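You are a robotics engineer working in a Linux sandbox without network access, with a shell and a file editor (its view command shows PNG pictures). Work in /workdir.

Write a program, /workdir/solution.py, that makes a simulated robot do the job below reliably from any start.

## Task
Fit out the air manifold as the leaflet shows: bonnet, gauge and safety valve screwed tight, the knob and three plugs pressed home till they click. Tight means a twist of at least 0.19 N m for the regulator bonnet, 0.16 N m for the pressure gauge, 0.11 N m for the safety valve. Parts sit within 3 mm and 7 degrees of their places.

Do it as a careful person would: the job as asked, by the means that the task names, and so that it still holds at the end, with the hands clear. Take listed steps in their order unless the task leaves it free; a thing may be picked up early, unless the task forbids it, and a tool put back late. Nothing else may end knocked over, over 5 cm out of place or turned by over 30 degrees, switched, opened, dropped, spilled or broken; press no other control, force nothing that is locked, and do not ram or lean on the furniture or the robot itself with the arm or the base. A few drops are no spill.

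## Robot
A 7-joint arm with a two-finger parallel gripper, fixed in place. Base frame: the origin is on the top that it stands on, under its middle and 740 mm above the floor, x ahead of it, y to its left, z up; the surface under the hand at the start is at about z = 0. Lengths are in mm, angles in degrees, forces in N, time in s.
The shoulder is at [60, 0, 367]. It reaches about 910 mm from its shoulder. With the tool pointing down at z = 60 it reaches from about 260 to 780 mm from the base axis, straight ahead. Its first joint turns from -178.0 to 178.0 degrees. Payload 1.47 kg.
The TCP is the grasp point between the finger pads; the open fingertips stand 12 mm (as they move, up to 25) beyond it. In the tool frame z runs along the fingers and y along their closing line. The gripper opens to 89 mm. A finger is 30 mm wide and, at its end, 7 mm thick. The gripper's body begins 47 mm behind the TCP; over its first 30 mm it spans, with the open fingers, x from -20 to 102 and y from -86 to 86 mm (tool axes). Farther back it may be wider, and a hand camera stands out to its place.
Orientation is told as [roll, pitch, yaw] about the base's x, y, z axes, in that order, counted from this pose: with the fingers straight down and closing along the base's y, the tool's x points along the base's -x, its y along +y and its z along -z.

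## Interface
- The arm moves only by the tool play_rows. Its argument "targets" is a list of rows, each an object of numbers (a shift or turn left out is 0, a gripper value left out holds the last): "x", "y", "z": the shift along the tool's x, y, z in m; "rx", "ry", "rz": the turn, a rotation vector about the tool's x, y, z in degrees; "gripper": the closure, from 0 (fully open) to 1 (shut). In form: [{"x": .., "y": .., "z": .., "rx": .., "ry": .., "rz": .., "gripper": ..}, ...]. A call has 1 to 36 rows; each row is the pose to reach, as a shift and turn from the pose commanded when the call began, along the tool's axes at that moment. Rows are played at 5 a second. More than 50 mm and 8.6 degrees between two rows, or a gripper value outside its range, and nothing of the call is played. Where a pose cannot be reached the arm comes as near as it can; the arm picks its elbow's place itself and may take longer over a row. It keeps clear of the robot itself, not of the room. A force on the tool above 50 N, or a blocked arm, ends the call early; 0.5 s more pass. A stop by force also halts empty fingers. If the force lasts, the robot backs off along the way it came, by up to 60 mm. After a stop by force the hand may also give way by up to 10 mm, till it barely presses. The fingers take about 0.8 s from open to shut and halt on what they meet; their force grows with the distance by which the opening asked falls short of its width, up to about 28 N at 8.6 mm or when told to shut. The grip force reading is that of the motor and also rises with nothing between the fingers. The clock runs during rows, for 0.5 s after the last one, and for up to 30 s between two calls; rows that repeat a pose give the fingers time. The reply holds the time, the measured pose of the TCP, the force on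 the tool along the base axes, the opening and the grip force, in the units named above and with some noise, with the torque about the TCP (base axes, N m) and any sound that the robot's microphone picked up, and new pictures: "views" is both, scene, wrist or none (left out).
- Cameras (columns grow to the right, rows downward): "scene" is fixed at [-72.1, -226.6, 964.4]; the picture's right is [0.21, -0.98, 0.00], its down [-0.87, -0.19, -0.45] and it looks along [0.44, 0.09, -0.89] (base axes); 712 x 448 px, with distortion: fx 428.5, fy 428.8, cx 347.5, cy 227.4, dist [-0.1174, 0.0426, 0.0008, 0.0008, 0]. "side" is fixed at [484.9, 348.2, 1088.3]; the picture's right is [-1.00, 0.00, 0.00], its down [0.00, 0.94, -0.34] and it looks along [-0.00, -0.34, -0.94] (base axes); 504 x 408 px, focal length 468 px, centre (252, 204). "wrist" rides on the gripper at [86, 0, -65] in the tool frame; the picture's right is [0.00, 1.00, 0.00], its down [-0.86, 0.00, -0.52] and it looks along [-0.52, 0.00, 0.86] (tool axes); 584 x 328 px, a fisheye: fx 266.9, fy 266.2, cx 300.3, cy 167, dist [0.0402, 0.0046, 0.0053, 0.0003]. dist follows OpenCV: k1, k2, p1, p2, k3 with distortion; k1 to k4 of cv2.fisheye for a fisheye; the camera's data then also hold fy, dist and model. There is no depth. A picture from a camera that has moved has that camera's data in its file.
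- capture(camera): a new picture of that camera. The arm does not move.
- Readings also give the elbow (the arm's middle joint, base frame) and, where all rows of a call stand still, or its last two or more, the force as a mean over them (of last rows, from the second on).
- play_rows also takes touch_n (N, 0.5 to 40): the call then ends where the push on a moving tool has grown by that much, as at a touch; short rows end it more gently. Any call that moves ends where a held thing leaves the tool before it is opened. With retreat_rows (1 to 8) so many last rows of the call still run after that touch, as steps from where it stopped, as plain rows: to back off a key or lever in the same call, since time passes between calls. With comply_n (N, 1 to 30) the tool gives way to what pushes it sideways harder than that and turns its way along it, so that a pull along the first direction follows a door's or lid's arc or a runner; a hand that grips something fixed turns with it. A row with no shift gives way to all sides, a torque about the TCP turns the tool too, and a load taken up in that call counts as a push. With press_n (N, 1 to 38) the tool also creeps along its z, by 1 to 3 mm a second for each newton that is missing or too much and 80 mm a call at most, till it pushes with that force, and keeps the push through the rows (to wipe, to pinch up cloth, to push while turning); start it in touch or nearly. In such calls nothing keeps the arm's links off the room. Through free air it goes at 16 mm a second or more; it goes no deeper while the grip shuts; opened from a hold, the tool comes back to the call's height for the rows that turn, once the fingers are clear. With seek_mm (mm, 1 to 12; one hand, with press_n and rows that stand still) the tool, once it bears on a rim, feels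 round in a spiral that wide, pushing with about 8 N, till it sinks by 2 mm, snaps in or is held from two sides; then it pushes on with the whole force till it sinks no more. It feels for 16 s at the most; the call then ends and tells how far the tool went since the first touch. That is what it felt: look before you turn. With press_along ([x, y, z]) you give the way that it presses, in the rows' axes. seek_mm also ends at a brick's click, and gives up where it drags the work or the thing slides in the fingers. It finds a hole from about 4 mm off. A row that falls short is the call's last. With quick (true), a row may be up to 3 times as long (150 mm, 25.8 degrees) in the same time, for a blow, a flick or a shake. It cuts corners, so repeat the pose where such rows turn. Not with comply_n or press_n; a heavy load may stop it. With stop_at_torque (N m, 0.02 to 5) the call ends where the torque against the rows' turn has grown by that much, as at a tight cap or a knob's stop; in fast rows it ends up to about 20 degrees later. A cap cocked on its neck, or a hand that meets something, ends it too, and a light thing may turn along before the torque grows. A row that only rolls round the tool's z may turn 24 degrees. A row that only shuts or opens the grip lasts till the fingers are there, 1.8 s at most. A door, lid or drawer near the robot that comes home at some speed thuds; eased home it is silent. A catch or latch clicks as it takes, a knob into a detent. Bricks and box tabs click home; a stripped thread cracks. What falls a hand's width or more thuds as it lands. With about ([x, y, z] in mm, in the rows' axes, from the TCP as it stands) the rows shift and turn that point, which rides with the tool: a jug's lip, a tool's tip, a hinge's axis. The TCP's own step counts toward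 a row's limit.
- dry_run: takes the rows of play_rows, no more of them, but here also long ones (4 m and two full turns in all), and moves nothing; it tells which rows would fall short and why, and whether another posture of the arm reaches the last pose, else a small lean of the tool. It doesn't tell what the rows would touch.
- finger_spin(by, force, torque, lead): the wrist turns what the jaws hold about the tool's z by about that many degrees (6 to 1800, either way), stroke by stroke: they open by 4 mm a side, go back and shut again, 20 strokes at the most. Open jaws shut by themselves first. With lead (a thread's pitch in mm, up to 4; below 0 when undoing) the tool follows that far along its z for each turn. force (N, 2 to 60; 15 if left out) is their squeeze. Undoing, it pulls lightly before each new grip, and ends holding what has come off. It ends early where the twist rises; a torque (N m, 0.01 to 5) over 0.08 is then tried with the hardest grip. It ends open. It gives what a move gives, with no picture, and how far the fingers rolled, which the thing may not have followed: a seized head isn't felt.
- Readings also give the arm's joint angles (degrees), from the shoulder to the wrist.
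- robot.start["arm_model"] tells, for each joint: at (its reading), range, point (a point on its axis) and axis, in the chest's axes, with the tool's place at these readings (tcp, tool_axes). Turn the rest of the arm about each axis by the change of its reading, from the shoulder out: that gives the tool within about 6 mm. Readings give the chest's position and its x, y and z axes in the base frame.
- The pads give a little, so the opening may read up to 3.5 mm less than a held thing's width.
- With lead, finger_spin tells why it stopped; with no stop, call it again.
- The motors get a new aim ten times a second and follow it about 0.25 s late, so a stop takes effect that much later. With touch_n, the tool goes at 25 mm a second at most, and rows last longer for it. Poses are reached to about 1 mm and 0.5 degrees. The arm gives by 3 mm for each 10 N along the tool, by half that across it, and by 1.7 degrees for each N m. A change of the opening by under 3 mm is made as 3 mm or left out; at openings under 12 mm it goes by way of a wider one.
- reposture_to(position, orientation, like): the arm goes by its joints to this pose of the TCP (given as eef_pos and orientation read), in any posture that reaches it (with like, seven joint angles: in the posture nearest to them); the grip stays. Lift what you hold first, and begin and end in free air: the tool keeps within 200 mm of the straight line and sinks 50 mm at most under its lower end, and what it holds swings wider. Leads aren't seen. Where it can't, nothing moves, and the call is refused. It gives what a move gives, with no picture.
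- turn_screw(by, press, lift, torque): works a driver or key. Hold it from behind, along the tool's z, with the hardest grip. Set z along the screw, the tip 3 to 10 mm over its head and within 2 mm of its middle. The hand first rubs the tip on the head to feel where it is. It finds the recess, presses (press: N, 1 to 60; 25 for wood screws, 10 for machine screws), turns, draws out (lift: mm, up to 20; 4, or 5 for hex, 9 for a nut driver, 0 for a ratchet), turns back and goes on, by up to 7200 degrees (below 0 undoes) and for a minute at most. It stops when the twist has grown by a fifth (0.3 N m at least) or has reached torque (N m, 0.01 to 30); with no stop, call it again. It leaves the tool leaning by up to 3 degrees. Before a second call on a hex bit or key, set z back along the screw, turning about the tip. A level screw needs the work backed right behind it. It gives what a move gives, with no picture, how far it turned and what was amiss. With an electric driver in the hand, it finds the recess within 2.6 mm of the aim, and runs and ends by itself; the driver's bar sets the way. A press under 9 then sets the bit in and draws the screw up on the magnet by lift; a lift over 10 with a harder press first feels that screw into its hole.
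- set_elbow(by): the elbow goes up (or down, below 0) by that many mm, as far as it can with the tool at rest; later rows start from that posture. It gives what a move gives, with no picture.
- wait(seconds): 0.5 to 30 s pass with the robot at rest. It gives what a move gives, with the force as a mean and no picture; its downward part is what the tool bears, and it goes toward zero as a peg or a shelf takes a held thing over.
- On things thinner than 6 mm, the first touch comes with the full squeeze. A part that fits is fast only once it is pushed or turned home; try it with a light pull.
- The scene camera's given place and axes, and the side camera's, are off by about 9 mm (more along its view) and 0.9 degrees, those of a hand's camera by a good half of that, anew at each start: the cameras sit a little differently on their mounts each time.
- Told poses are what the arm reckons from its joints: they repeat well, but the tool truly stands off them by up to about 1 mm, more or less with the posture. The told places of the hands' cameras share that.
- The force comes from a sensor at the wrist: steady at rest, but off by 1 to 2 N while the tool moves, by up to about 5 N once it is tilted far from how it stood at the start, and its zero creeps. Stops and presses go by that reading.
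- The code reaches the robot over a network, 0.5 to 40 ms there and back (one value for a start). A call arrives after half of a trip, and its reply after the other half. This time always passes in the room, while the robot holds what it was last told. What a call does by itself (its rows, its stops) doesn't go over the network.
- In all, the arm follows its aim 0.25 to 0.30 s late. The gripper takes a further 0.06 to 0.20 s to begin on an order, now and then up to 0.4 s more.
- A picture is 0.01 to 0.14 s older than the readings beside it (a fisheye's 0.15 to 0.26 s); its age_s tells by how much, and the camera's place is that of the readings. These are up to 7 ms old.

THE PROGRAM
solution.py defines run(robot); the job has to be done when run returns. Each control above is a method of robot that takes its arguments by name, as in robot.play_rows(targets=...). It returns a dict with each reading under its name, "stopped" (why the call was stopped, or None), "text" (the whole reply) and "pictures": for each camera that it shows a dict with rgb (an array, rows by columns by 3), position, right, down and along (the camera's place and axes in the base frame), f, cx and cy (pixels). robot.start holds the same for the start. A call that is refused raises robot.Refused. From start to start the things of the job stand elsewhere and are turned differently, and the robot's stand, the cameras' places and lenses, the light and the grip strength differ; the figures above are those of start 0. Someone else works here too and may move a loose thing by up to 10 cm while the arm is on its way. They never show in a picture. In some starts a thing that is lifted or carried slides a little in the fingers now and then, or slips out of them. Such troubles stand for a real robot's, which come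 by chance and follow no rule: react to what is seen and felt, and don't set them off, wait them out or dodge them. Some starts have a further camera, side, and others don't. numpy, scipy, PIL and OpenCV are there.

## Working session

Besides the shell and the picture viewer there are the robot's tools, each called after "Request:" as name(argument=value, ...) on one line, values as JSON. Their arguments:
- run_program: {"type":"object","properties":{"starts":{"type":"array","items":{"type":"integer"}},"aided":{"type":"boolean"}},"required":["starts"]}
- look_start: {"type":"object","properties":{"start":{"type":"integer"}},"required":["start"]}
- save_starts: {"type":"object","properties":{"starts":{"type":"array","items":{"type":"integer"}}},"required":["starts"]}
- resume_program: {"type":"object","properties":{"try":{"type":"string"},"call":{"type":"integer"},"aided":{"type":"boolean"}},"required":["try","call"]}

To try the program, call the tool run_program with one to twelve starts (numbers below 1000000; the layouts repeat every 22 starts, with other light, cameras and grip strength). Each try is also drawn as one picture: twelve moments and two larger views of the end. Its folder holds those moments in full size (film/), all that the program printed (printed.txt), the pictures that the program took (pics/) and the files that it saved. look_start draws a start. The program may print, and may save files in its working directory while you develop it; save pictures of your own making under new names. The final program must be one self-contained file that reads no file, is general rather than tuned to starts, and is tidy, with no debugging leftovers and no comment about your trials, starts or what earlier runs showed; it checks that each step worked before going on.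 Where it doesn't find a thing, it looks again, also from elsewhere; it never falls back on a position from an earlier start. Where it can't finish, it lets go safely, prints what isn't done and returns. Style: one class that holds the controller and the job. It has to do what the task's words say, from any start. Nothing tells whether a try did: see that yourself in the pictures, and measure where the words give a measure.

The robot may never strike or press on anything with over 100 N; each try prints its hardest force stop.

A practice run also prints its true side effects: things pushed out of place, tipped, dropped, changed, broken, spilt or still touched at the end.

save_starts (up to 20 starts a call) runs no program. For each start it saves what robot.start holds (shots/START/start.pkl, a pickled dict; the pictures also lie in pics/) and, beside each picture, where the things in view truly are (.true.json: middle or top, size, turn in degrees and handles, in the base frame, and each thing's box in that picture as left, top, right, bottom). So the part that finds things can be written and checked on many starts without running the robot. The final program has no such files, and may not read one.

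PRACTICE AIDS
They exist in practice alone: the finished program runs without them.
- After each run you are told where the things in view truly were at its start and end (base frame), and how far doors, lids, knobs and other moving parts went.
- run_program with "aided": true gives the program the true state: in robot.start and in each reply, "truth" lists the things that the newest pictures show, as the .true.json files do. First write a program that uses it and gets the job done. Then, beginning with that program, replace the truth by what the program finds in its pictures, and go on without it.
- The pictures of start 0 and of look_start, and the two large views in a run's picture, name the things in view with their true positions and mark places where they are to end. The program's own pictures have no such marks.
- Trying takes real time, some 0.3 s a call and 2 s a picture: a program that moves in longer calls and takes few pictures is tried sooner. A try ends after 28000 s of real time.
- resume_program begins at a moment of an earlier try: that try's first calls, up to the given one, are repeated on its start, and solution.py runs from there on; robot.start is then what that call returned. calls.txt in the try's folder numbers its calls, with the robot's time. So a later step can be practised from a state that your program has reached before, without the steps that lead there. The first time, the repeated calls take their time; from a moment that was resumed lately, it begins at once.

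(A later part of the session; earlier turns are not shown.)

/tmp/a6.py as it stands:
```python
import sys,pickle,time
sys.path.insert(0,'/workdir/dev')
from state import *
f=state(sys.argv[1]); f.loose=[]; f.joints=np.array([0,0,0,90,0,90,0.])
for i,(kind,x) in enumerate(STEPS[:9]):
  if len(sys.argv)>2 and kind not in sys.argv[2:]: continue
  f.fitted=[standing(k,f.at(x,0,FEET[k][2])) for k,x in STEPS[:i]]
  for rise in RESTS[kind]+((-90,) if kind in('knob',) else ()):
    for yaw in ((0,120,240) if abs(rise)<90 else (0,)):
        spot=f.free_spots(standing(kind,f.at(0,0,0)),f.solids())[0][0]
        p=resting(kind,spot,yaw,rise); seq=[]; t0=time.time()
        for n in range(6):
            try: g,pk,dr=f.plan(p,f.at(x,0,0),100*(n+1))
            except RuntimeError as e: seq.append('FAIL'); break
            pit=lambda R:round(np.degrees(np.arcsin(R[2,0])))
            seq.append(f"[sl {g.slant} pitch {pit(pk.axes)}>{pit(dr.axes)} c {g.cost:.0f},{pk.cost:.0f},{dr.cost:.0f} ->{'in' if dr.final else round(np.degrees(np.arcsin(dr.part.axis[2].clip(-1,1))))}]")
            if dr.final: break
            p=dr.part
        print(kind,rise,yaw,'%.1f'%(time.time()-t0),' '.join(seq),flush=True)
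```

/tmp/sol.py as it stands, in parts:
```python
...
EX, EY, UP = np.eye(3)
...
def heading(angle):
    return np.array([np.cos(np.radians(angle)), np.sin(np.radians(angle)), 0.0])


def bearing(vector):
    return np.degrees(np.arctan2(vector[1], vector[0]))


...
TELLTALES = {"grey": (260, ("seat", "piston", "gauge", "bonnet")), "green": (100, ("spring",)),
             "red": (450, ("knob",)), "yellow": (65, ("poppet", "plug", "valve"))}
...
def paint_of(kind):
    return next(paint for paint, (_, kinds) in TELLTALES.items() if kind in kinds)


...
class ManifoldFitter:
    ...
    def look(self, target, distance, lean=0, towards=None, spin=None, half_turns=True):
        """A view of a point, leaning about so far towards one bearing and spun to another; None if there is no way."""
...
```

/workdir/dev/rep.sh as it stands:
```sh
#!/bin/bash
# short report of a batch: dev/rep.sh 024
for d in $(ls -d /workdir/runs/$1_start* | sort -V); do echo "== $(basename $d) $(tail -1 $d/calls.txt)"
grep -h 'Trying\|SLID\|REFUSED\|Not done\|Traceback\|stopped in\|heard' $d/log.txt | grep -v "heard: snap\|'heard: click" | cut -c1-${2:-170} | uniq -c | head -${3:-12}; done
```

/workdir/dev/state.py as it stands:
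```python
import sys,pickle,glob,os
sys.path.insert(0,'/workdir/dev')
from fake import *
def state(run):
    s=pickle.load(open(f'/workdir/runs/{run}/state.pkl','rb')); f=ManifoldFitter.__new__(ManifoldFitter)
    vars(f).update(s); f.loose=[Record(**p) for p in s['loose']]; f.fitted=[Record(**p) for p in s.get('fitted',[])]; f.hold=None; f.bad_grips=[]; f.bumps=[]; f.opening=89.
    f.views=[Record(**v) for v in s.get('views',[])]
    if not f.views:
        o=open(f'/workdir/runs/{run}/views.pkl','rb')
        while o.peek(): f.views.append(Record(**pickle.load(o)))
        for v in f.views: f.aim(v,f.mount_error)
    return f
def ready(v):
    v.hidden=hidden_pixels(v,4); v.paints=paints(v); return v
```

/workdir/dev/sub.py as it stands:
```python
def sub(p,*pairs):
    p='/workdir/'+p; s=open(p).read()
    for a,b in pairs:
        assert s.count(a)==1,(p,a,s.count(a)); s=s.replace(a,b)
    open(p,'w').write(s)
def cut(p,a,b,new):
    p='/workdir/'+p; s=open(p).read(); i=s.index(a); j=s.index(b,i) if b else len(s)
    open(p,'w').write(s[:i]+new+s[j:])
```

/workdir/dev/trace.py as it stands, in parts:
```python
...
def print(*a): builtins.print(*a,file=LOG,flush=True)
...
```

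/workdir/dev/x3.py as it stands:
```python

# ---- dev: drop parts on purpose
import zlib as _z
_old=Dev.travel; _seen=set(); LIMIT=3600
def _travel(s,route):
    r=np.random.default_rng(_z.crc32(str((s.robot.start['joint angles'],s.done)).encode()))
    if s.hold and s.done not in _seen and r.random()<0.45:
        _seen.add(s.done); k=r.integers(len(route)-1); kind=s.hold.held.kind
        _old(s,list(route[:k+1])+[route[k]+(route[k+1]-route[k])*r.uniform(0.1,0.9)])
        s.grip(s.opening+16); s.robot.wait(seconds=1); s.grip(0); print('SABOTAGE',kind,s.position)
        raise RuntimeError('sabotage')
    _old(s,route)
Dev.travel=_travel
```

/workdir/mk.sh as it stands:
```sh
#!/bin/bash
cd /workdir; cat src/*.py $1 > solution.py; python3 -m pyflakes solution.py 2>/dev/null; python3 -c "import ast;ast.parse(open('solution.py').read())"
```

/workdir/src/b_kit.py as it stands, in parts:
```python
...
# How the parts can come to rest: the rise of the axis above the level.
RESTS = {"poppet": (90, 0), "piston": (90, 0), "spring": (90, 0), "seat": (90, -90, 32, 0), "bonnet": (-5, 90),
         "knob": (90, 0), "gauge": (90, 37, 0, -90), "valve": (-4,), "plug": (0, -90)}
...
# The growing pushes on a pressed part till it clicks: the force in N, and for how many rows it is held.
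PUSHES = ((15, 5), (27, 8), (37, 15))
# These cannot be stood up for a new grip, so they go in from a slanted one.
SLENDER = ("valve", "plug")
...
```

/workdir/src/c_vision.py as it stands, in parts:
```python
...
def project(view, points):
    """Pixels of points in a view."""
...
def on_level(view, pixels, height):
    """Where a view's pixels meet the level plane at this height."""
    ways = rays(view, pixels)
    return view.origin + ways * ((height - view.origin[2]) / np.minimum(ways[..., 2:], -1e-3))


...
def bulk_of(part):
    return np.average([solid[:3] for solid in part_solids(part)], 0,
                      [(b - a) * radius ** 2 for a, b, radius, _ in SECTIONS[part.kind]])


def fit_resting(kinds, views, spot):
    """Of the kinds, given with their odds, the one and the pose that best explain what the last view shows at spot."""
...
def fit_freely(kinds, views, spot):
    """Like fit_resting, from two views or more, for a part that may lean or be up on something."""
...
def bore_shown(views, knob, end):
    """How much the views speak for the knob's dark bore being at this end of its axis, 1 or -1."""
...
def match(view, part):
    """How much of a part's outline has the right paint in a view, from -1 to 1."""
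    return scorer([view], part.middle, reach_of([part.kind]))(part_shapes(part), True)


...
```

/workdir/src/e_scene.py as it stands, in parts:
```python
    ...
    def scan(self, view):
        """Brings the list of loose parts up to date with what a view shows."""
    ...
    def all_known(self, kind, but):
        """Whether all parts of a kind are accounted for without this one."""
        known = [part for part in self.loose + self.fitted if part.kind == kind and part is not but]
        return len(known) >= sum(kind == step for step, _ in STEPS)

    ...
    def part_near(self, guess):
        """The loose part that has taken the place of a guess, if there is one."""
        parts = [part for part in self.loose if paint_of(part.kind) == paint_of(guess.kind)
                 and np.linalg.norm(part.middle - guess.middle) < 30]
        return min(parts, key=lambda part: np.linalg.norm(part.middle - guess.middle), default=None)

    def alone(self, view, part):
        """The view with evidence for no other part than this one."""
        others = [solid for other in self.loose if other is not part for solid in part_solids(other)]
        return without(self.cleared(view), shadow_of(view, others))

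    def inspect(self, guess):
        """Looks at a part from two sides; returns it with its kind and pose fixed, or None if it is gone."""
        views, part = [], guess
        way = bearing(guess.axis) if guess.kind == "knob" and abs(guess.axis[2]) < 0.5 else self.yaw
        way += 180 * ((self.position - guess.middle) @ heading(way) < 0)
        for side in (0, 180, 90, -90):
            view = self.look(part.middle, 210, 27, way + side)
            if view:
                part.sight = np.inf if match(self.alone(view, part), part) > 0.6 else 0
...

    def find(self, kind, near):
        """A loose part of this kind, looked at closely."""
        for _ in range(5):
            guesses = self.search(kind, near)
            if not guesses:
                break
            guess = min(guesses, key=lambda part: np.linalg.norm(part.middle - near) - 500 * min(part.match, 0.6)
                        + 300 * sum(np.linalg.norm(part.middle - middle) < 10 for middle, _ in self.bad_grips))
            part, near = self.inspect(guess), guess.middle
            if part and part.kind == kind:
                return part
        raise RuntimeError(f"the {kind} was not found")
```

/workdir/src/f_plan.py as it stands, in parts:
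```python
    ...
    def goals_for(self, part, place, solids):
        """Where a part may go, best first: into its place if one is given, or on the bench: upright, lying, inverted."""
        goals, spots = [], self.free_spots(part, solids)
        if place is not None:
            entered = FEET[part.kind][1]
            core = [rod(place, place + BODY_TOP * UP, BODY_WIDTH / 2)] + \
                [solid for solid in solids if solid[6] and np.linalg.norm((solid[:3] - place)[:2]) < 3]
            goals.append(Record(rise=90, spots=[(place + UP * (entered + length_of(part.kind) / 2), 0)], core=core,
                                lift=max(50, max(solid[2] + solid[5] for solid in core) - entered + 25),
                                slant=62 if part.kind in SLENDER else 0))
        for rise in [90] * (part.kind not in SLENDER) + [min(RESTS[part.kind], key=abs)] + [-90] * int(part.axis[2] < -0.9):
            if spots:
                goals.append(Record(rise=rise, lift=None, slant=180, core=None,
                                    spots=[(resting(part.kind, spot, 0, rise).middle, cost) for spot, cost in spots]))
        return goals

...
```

View /tmp/o.png

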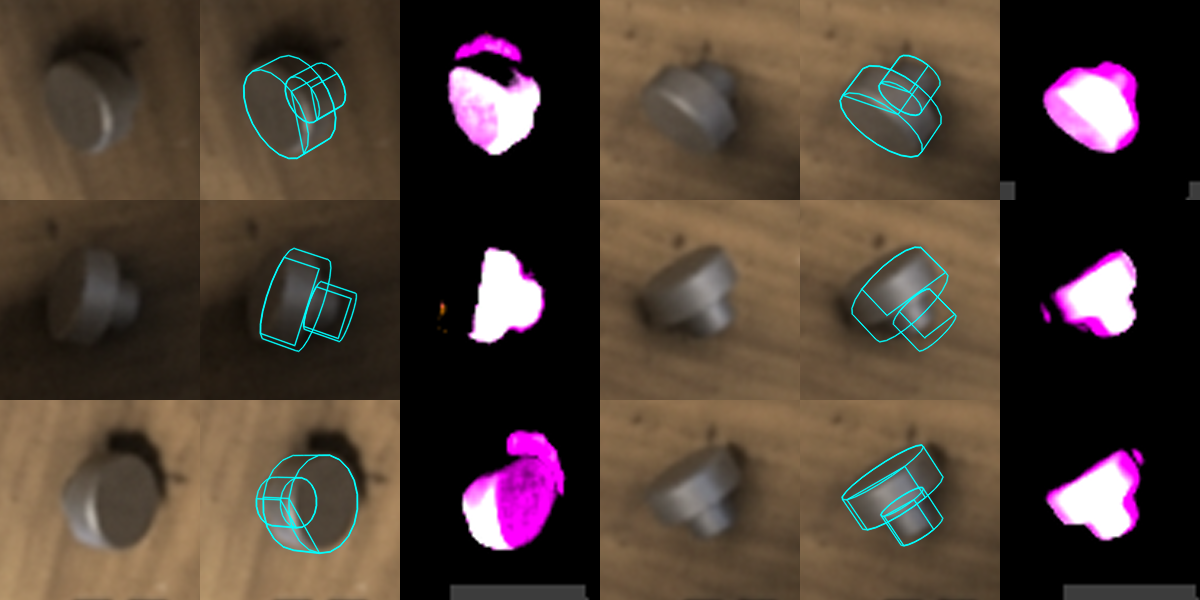

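```bash
cd /workdir; sed -i 's/"seat": (90, -90, 32, 0)/"seat": (90, -90, 34)/' src/b_kit.py; python3 /tmp/a6.py 028_start50 seat; grep -h "P15" -A3 runs/033_start{67,68,72}/log.txt | grep -v "secure\|bring\|inspect\|plan\|^--" | cut -c1-220 | head -40; dev/rep.sh 033 140 14 | grep -v "sabotage\|not in its place\|thud"
```

```text
seat 90 0 0.7 [sl 0 pitch 0>0 c 6,9,21 ->in]
seat -90 0 4.7 [sl 180 pitch 0>0 c 6,9,20 ->-90] [sl 180 pitch 0>0 c 6,9,20 ->-90] [sl 180 pitch 0>0 c 6,9,20 ->-90] [sl 180 pitch 0>0 c 6,9,20 ->-90] [sl 180 pitch 0>0 c 6,9,20 ->-90] [sl 180 pitch 0>0 c 6,9,20 ->-90]
seat 34 0 0.4 [sl 0 pitch 56>0 c 42,15,21 ->in]
seat 34 120 0.4 [sl 0 pitch 53>0 c 35,10,22 ->in]
seat 34 240 1.6 [sl 60 pitch 4>60 c 10,10,24 ->90] [sl 0 pitch 0>0 c 6,9,21 ->in]
P15[-5.4, -2.8, 15.6] P27[-10.7, -5.3, 26.2]    #506 play_rows None ['heard: snap'] [-10.7, -5.3, 26.2]
#504-508 t735 press(<knob [519.7 222.6 114.9] ax[  0   0 100] m0.00>) -> True
P15[-3.6, -1.1, 13.1] P27[-8.6, -2.9, 26.7] P37[0.2, 0.5, 0.6]    #1045 play_rows stopped in row 3: the force on the tool passed its limit at 50 N (the readings are from after the stop); the commanded pose is now the mea
#1042-1048 t1482 press(<plug [396.   98.9  64.6] ax[  0   0 100] m0.00>) -> True
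P15[-3.3, -0.8, 14.1] P27[-8.6, -2.0, 28.6]    #1131 play_rows None ['heard: snap'] [-8.6, -2.0, 28.6]
#1129-1134 t1603 press(<plug [367.7  70.6  64.6] ax[  0   0 100] m0.00>) -> True
P15[-1.9, -0.1, 13.7] P27[-7.7, -0.7, 26.9]    #1171 play_rows None ['heard: snap'] [-7.7, -0.7, 26.9]
#1169-1174 t1665 press(<plug [339.4  42.3  64.6] ax[  0   0 100] m0.00>) -> True
Done: the manifold is fitted out.
P15[-4.8, 1.7, 14.6] P27[-13.5, 2.8, 28.0]    #516 play_rows None ['heard: snap'] [-13.5, 2.8, 28.0]
#514-518 t766 press(<knob [ 524.7 -109.9  115.1] ax[  0   0 100] m0.00>) -> True
P15[-3.7, 2.4, 15.3] P27[-7.7, 4.8, 26.2]    #859 play_rows None ['heard: snap'] [-7.7, 4.8, 26.2]
#857-862 t1260 press(<plug [ 349.7 -110.    64.8] ax[  0   0 100] m0.00>) -> True
P15[-2.4, 2.0, 14.6] P27[-5.8, 3.5, 24.3]    #977 play_rows None ['heard: snap'] [-5.8, 3.5, 24.3]
#975-980 t1429 press(<plug [ 309.7 -110.    64.8] ax[  0   0 100] m0.00>) -> True
P15[-2.5, 0.5, 14.7] P27[-8.0, 2.6, 26.6]    #1020 play_rows None ['heard: snap'] [-8.0, 2.6, 26.6]
#1018-1023 t1496 press(<plug [ 269.7 -110.    64.8] ax[  0   0 100] m0.00>) -> True
Done: the manifold is fitted out.
P15[-2.4, -6.1, 15.4] P27[-3.2, -12.3, 27.9]    #502 play_rows None ['heard: snap'] [-3.2, -12.3, 27.9]
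#500-504 t716 press(<knob [209.5 474.9 115.1] ax[  0   0 100] m0.00>) -> True
P15[-2.2, -2.5, 15.5] P27[-5.2, -6.2, 27.1]    #870 play_rows None ['heard: snap'] [-5.2, -6.2, 27.1]
#868-873 t1227 press(<plug [209.8 299.9  64.8] ax[  0   0 100] m0.00>) -> True
   REFUSED reposture_to it found no way there; nothing moved
P15[-2.3, -2.7, 16.0] P27[-6.6, -5.9, 28.9]    #993 play_rows None ['heard: snap'] [-6.6, -5.9, 28.9]
#991-996 t1393 press(<plug [209.8 259.9  64.8] ax[  0   0 100] m0.00>) -> True
P15[-3.3, -1.7, 11.8]    #1036 play_rows None ['heard: snap'] [-3.3, -1.7, 11.8]
#1035-1039 t1454 press(<plug [209.9 219.9  64.8] ax[  0   0 100] m0.00>) -> True
Done: the manifold is fitted out.
== 033_start57 1127 1583.0 s play_rows
      1     SLID w 20.0 TRUE [635.0, -40.0, 74.0] d[ 0.5 -0.3 -0.1] tilt 179 expect tilt 0 tool [-0.1  0.5 -0.3]
      1     SLID w 19.5 TRUE [635.0, -40.0, 74.0] d[ 0.4 -0.3 -0.4] tilt 180 expect tilt 0 tool [-0.3  0.4 -0.3]
      1     SLID w 19.5 TRUE [525.0, -210.0, 126.0] d[ 0.1 -0.3  0.2] tilt 180 expect tilt 0 tool [0.1 0.3 0.2]
      1 Trying again: the seat is no longer there.
      2    REFUSED reposture_to it found no way there; nothing moved
== 033_start65 1261 1792.9 s play_rows
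      1 Trying again: the fingers closed on 0.0 mm, which is not the seat.
      1 Trying again: the seat has moved.
      1 Trying again: the fingers closed on 10.5 mm, which is not the seat.
      1     SLID w 23.6 TRUE [413.0, 257.0, 138.0] d[-0.2 -0.3  1.9] tilt 3 expect tilt 0 tool [0.4 0.  1.9]
      1     SLID w 22.9 TRUE [503.0, 337.0, 71.0] d[-0.6 -1.9  0.4] tilt 90 expect tilt 94 tool [ 1.8 -0.5 -0.7]
      1     SLID w 22.9 TRUE [322.0, 165.0, 108.0] d[-0.4  0.1 -1.7] tilt 4 expect tilt 0 tool [ 1.6 -0.3 -0.6]
      1     SLID w 17.7 TRUE [385.0, 531.0, 69.0] d[-2.2  0.1  0. ] tilt 89 expect tilt 90 tool [1.7 0.1 1.4]
== 033_start66 1049 1460.8 s play_rows
      1    #76 play_rows stopped in row 6: the held thing left the tool; the commanded pose is now the measured one [] [0.0, 0.3, 0.1]
      1 #65 t94 take(<valve [305.1 -55.2  11.5] ax[-95  31  -7] m0.82> <grip sl110 w23.0 c28 tipH29> <at [310.6 -50.7  34.5] q[  -5    6    0  155  
      1 Trying again: stopped in row 6: the held thing left the tool; the commanded pose is now the measured one.
      1 Trying again: the held thing left the tool; the commanded pose is now the measured one.
      1     SLID w 24.1 TRUE [719.0, -205.0, 69.0] d[-2.  -0.5 -0.2] tilt 0 expect tilt 0 tool [-2.  -0.5 -0.2]
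      1     SLID w 36.6 TRUE [593.0, 123.0, 103.0] d[ 0.4 -2.8 -0.9] tilt 1 expect tilt 0 tool [2.4 1.1 1.4]
== 033_start67 1176 1667.4 s play_rows
      1 Trying again: the gauge is no longer there.
      1     SLID w 43.3 TRUE [322.0, 350.0, 74.0] d[-0.2  0.2  6.5] tilt 0 expect tilt 0 tool [-3.  -0.1  5.8]
      1    REFUSED reposture_to it found no way there; nothing moved
== 033_start68 1025 1498.7 s play_rows
      1 Trying again: the piston has moved.
      1 Trying again: the fingers closed on 0.0 mm, which is not the plug.
== 033_start69 901 1257.2 s play_rows
      1     SLID w 11.8 TRUE [455.0, -59.0, 79.0] d[ 0.  -0.4 -0.8] tilt 179 expect tilt 0 tool [ 0.4  0.2 -0.8]
      1     SLID w 11.8 TRUE [455.0, -59.0, 78.0] d[ 0.3 -0.4 -0.2] tilt 179 expect tilt 0 tool [-0.5  0.1 -0.2]
      1     SLID w 11.8 TRUE [425.0, -210.0, 90.0] d[-0.7  0.1  0.1] tilt 179 expect tilt 0 tool [-0.7 -0.1  0.1]
      9 Trying again: the fingers met something beside the valve.
      1 Not done: valve, plug, plug, plug (the fingers met something beside the valve).
== 033_start70 933 1314.4 s play_rows
      1     SLID w 23.8 TRUE [180.0, 420.0, 69.0] d[-0.1  0.1  0.1] tilt 3 expect tilt 0 tool [0.1 0.1 0. ]
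      1    #436 play_rows stopped in row 5: the held thing left the tool; the commanded pose is now the measured one [] [0.0, -0.5, 0.2]
      1 #426 t617 take(<bonnet [264.3 505.6  42. ] ax[  0   0 100] m0.81> <grip sl0 w38 c2 tipH50> <at [264.3 505.6  74. ] q[ 68  30   0 111   0  40
      1 #420 t617 bring(bonnet 0) RAISED RuntimeError('stopped in row 5: the held thing left the tool; the commanded pose is now the measured one')
      1 Trying again: stopped in row 5: the held thing left the tool; the commanded pose is now the measured one.
      1 Trying again: the held thing left the tool; the commanded pose is now the measured one.
      1     SLID w 0.0 TRUE [647.0, 520.0, 12.0] d[ -52.1 -154.4   64.2] tilt 94 expect tilt 63 tool [ -62.9 -130.5   98.5]
      1 Trying again: the held thing left the tool; the commanded pose is now the measured one.
      7 Trying again: no grip fits the valve.
      1 Not done: valve, plug, plug, plug (no grip fits the valve).
== 033_start71 870 1083.9 s play_rows
      1     SLID w 36.8 TRUE [264.0, 364.0, 103.0] d[ 1.3  0.  -1.1] tilt 3 expect tilt 0 tool [ 1.6 -0.   0.5]
      1     SLID w 0.0 TRUE [391.0, 64.0, 18.0] d[ 0.1  0.3 59.7] tilt 0 expect tilt 0 tool [-0.2 -0.1 59.7]
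      1 Trying again: the held thing left the tool; the commanded pose is now the measured one.
      1     SLID w 24.0 TRUE [568.0, 371.0, 70.0] d[-3.2  1.1  1.8] tilt 56 expect tilt 90 tool [2.7 2.  1.8]
      1     SLID w 24.0 TRUE [560.0, 375.0, 70.0] d[2.4 3.8 2.1] tilt 56 expect tilt 90 tool [3.8 2.4 2.1]
      1    #367 play_rows stopped in row 6: the held thing left the tool; the commanded pose is now the measured one [] [0.0, 0.6, -1.1]
      1 #356 t512 take(<seat [556.2 374.1  12. ] ax[98 21  0] m0.55> <grip sl90 w24 c6 tipH11> <at [558.2 374.6  26.9] q[37 48  0 88  0 44 25] op38 
      1 #292 t512 bring(seat 0) RAISED RuntimeError('stopped in row 6: the held thing left the tool; the commanded pose is now the measured one')
      1 Trying again: stopped in row 6: the held thing left the tool; the commanded pose is now the measured one.
      1 Trying again: the held thing left the tool; the commanded pose is now the measured one.
== 033_start72 1041 1456.3 s play_rows
      1 Trying again: the held thing left the tool; the commanded pose is now the measured one.
      1     SLID w 22.9 TRUE [208.0, 346.0, 106.0] d[ 1.7 -1.   0.1] tilt 3 expect tilt 0 tool [-1.4 -0.5  1.3]
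      3    REFUSED reposture_to it found no way there; nothing moved
== 033_start73 1255 1733.6 s play_rows
      1 Trying again: the fingers closed on 9.9 mm, which is not the seat.
      1     SLID w 24.0 TRUE [132.0, 557.0, 70.0] d[-1.8  0.5  1.8] tilt 56 expect tilt 90 tool [-0.4  1.8  1.8]
      1     SLID w 24.0 TRUE [118.0, 563.0, 70.0] d[0.8 1.8 2. ] tilt 56 expect tilt 90 tool [0.2 2.  2. ]
      1 Trying again: the fingers closed on 0.0 mm, which is not the seat.
== 033_start74 1023 1437.5 s play_rows
== 033_start75 445 626.1 s play_rows
      2    REFUSED reposture_to it found no way there; nothing moved
      7 Trying again: no grip fits the seat.
      1 Not done: spring, seat, bonnet, knob, gauge, valve, plug, plug, plug (no grip fits the seat).
```

```bash
cd /workdir; python3 - <<'E'
import sys; sys.path.insert(0,'/workdir/dev')
from sub import *
sub('src/f_plan.py',('''        for rise in [90] * (part.kind not in SLENDER) + [min(RESTS[part.kind], key=abs)] + [-90] * int(part.axis[2] < -0.9):
''','''        lying = min(0, min(RESTS[part.kind], key=abs))
        for rise in [90] * (part.kind not in SLENDER) + [lying] + [-90] * int(part.axis[2] < -0.9):
'''))
sub('src/b_kit.py',('((15, 5), (27, 8), (37, 15))','((15, 4), (26, 7), (31, 7), (37, 12))'))
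E
python3 /tmp/a6.py 028_start50 seat knob gauge plug| grep -- -90;  python3 /tmp/a6.py 028_start64 seat knob gauge plug| grep -- -90; python3 /tmp/a6.py 033_start71 seat knob gauge plug| grep -- -90; grep -n "seat" runs/033_start65/log.txt | grep -v "bring(\|Trying" | cut -c1-200 | head -30
```

```text
seat -90 0 4.3 [sl -120 pitch 60>-30 c 25,11,44 ->0] [sl 60 pitch -30>60 c 19,8,25 ->90] [sl 0 pitch 0>0 c 6,9,21 ->in]
knob -90 0 5.4 [sl -130 pitch 50>-40 c 23,11,23 ->0] [sl 60 pitch -30>60 c 18,9,36 ->90] [sl 0 pitch 0>0 c 4,10,14 ->in]
gauge -90 0 6.4 [sl -120 pitch 60>-30 c 22,16,22 ->0] [sl 50 pitch -40>50 c 16,10,23 ->90] [sl 0 pitch 0>0 c 2,9,14 ->in]
plug -90 0 4.6 [sl -120 pitch 60>-30 c 22,16,59 ->0] [sl -60 pitch 30>-60 c 16,9,9 ->in]
seat -90 0 4.3 [sl -120 pitch 60>-30 c 25,15,33 ->0] [sl 60 pitch -30>60 c 19,8,32 ->90] [sl 0 pitch 0>0 c 6,7,17 ->in]
knob 0 240 3.5 [sl -90 pitch 0>0 c 1,7,15 ->0] [sl 60 pitch -30>60 c 18,8,39 ->90] [sl 0 pitch 0>0 c 4,7,10 ->in]
knob -90 0 3.5 [sl -130 pitch 50>-40 c 21,13,11 ->0] [sl 60 pitch -30>60 c 18,8,39 ->90] [sl 0 pitch 0>0 c 4,7,10 ->in]
gauge 0 240 4.0 [sl -90 pitch 0>0 c 1,7,15 ->0] [sl 60 pitch -30>60 c 10,9,34 ->90] [sl 0 pitch 0>0 c 2,7,13 ->in]
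gauge -90 0 4.4 [sl -130 pitch 50>-40 c 21,13,12 ->0] [sl 50 pitch -40>50 c 14,8,25 ->90] [sl 0 pitch 0>0 c 2,7,13 ->in]
plug -90 0 2.5 [sl -130 pitch 50>-40 c 20,12,58 ->0] [sl -60 pitch 30>-60 c 16,9,8 ->in]
seat -90 0 4.3 [sl -120 pitch 60>-30 c 25,21,36 ->0] [sl 60 pitch -30>60 c 19,7,34 ->90] [sl 0 pitch 0>0 c 6,6,18 ->in]
knob -90 0 3.7 [sl -130 pitch 50>-40 c 21,16,10 ->0] [sl 60 pitch -30>60 c 18,9,38 ->90] [sl 0 pitch 0>0 c 4,6,11 ->in]
gauge -90 0 4.2 [sl -130 pitch 50>-40 c 21,16,10 ->0] [sl 60 pitch -30>60 c 10,7,31 ->90] [sl 0 pitch 0>0 c 2,6,14 ->in]
plug -90 0 2.4 [sl -130 pitch 50>-40 c 20,16,56 ->0] [sl -60 pitch 30>-60 c 16,9,8 ->in]
50:TRUE [522.0, 296.0, 9.0] d[-0.2 -0.8  0. ] tilt 0 #250-257 t362 inspect(<seat [521.1 294.7   9. ] ax[  0   0 100] m0.93>) -> <seat [521.8 295.2   9. ] ax[  0   0 100] m0.81>
51:#257-257 t362 plan(<seat [521.8 295.2   9. ] ax[  0   0 100] m0.81> [413.1 257.7  -0.1] 100) -> (<grip sl0 w24 c6 tipH10> <at [521.8 295.2  34.9] q[  33   35    0  110    0   35 -147] op38 c9> <fin
53:#257 t378 take(<seat [521.8 295.2   9. ] ax[  0   0 100] m0.81> <grip sl0 w24 c6 tipH10> <at [521.8 295.2  34.9] q[  33   35    0  110    0   35 -147] op38 c9>) RAISED RuntimeError('the fingers clo
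58:#274-281 t396 inspect(<seat [521.8 295.2   9. ] ax[  0   0 100] m0.81>) -> None
59:TRUE [592.0, 350.0, 9.0] d[-0.7 -0.8  0. ] tilt 0 #281-288 t406 inspect(<seat [592.3 349.5   9. ] ax[  0   0 100] m0.97>) -> <seat [591.3 349.2   9. ] ax[  0   0 100] m0.85>
60:#288-288 t406 plan(<seat [591.3 349.2   9. ] ax[  0   0 100] m0.85> [413.1 257.7  -0.1] 100) -> (<grip sl0 w24 c6 tipH10> <at [591.3 349.2  34.9] q[  33   49    0   84    0   47 -102] op38 c9> <fin
64:SABOTAGE seat [515.7 316.3 140.8]
68:#304-308 t436 touch_top(<seat [413.1 257.7  89.9] ax[  0   0 100] m0.00>) -> -5.84
69:#304 t437 secure(<seat [413.1 257.7  89.9] ax[  0   0 100] m0.00>) RAISED RuntimeError('the seat was not in its place')
73:TRUE [555.0, 304.0, 9.0] d[-0.9 -0.1  0. ] tilt 180 #318-325 t456 inspect(<seat [553.8 304.1   9. ] ax[   0    0 -100] m0.81>) -> <seat [554.1 303.9   9. ] ax[   0    0 -100] m0.84>
74:#325-325 t456 plan(<seat [554.1 303.9   9. ] ax[   0    0 -100] m0.84> [413.1 257.7  -0.1] 100) -> (<grip sl-120 w12.6 c25 tipH-4> <at [541.9 310.9  34.4] q[ 50  45   0 107 -83  59 147] op26.6 c11>
78:TRUE [537.0, 435.0, 10.0] d[ 0.4 -4.5 -1. ] tilt 56 #347-356 t504 inspect(<seat [539.9 427.8  16.3] ax[ 50 -87   0] m1.00>) -> <seat [537.4 430.5   9. ] ax[  0   0 100] m0.67>
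79:#356-356 t504 plan(<seat [537.4 430.5   9. ] ax[  0   0 100] m0.67> [413.1 257.7  -0.1] 200) -> (<grip sl0 w24 c6 tipH10> <at [537.4 430.5  34.9] q[ 42  51   0  81   0  48 -48] op38 c4> <final [413
80:#358 t510 last_look(<seat [537.4 430.5   9. ] ax[  0   0 100] m0.67>) RAISED RuntimeError('the seat has moved')
81:#356 t510 take(<seat [537.4 430.5   9. ] ax[  0   0 100] m0.67> <grip sl0 w24 c6 tipH10> <at [537.4 430.5  34.9] q[ 42  51   0  81   0  48 -48] op38 c4>) RAISED RuntimeError('the seat has moved')
86:TRUE [537.0, 435.0, 10.0] d[ 1.9 -3.   2. ] tilt 56 #367-375 t530 inspect(<seat [537.4 430.5   9. ] ax[  0   0 100] m0.67>) -> <seat [538.9 432.   12. ] ax[-100   -5    0] m0.52>
87:#375-375 t530 plan(<seat [538.9 432.   12. ] ax[-100   -5    0] m0.52> [413.1 257.7  -0.1] 100) -> (<grip sl60 w24 c34 tipH16> <at [519.7 431.   31. ] q[ 45  42   0 103 -61  22 -83] op38 c15> <at [
89:#375 t546 take(<seat [538.9 432.   12. ] ax[-100   -5    0] m0.52> <grip sl60 w24 c34 tipH16> <at [519.7 431.   31. ] q[ 45  42   0 103 -61  22 -83] op38 c15>) RAISED RuntimeError('the fingers clos
95:TRUE [544.0, 438.0, 10.0] d[-1.3 -0.9  0.2] tilt 56 #411-422 t594 inspect(<seat [538.9 432.   12. ] ax[-100   -5    0] m0.52>) -> <seat [542.7 437.1  10.2] ax[  0 -85  53] m0.71>
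96:#422-422 t594 plan(<seat [542.7 437.1  10.2] ax[  0 -85  53] m0.71> [413.1 257.7  -0.1] 100) -> (<grip sl0 w24 c26 tipH7> <at [542.6 422.2  29.9] q[  29   48    0  100   96   48 -142] op38 c25> <fi
102:#442-447 t632 touch_top(<seat [413.1 257.7  89.9] ax[  0   0 100] m0.00>) -> -0.04
103:#442-448 t634 secure(<seat [413.1 257.7  89.9] ax[  0   0 100] m0.00>) -> None
```

```bash
cd /workdir; python3 - <<'E'
import sys; sys.path.insert(0,'/workdir/dev')
from sub import *
cut('src/e_scene.py','    def inspect(self, guess):','    def find(self','''    def identify(self, part, views):
        """The kind and pose that fit these views of a part best."""
        views = [self.alone(view, part) for view in views]
        kinds = {kind: 0.85 if self.all_known(kind, but=part) else 1 for kind in TELLTALES[paint_of(part.kind)][1]}
        spot = on_level(views[-1], project(views[-1], bulk_of(part)), 15)
        at_rest, free = fit_resting(kinds, views, spot), fit_freely(kinds, views, spot)
        best = free if free.score > 1.2 * at_rest.score else at_rest
        if best.axis[2] > 0.985:
            best.axis = UP
        if best.kind == "knob" and bore_shown(views, best, 1) > bore_shown(views, best, -1):
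            best.axis = -best.axis
        best.sight, best.views = 1.0, views
        return best

    def inspect(self, guess):
        """Looks at a part from two sides or more; returns it with its kind and pose fixed, or None if it is gone."""
        views, part, best = [], guess, None
        way = bearing(guess.axis) if guess.kind == "knob" and abs(guess.axis[2]) < 0.5 else self.yaw
        way += 180 * ((self.position - guess.middle) @ heading(way) < 0)
        for side in (0, 180, 90, -90):
            view = self.look(part.middle, 210, 27, way + side)
            if view:
                part.sight = np.inf if match(self.alone(view, part), part) > 0.6 else 0
                self.scan(view)
                if self.part_near(part):
                    views, part = views + [view], self.part_near(part)
                    best = self.identify(part, views) if len(views) > 1 else None
            if (side and not views) or (best and best.match > (0.72 if paint_of(best.kind) == "grey" else 0.6)):
                break
        self.loose = [other for other in self.loose if other is not part]
        if not best or best.match < 0.3:
            return None
        self.loose = [other for other in self.loose if np.linalg.norm(other.middle - best.middle) > 10] + [best]
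        return best

''')
E
grep -h "inspect(<knob" runs/033*/log.txt | grep -v "tilt 0 " | cut -c1-200; grep -h SABOTAGE runs/033*/log.txt | awk '{print $2}' | sort | uniq -c; grep -h "inspect(<" runs/033*/log.txt | grep "^TRUE" | python3 -c "
import sys,re
for l in sys.stdin:
    m=re.match(r'TRUE \[.*?\] d\[(.*?)\] tilt (\d+).*-> <(\w+) .*ax\[(.*?)\] m(.*)>',l)
    if not m: continue
    d=[float(x) for x in m[1].split()]; ax=[float(x) for x in m[4].split()]
    import math
    t=math.degrees(math.acos(max(-1,min(1,ax[2]/100))))
    if math.hypot(*d)>3 or (abs(t-int(m[2]))>10 and m[3] not in('spring','poppet')): print(m[3],d,m[2],round(t),m[5])
"
```

```text
TRUE [444.0, 226.0, 10.0] d[0.4 0.6 0. ] tilt 180 #408-414 t603 inspect(<knob [445.3 227.   10. ] ax[  0   0 100] m0.89>) -> <knob [444.4 226.6  10. ] ax[   0    0 -100] m0.88>
TRUE [320.0, 348.0, 20.0] d[ 0.3  0.  -0.5] tilt 90 #437-443 t646 inspect(<knob [321.8 349.9  19.5] ax[-50  87   0] m1.00>) -> <knob [320.3 348.   19.5] ax[-48  88   0] m0.87>
      3 gauge
      4 knob
      4 piston
      9 plug
      2 poppet
      5 seat
      4 spring
      6 valve
seat [0.4, -4.5, -1.0] 56 0 0.67
seat [1.9, -3.0, 2.0] 56 90 0.52
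seat [-3.6, 0.7, 2.0] 56 90 0.65
seat [-3.8, -0.9, 2.0] 56 90 0.55
seat [-3.0, -2.8, 2.0] 56 90 0.57
seat [0.9, 0.5, 2.0] 56 90 0.50
seat [-1.9, 1.2, 2.0] 56 90 0.55
```

```bash
cd /workdir; grep -l crack runs/0[23]*/log.txt; sed -i 's/r.random()<0.45/r.random()<0.35/' dev/x3.py; ./mk.sh "dev/trace.py dev/x3.py"
```

```text
(no output)
```

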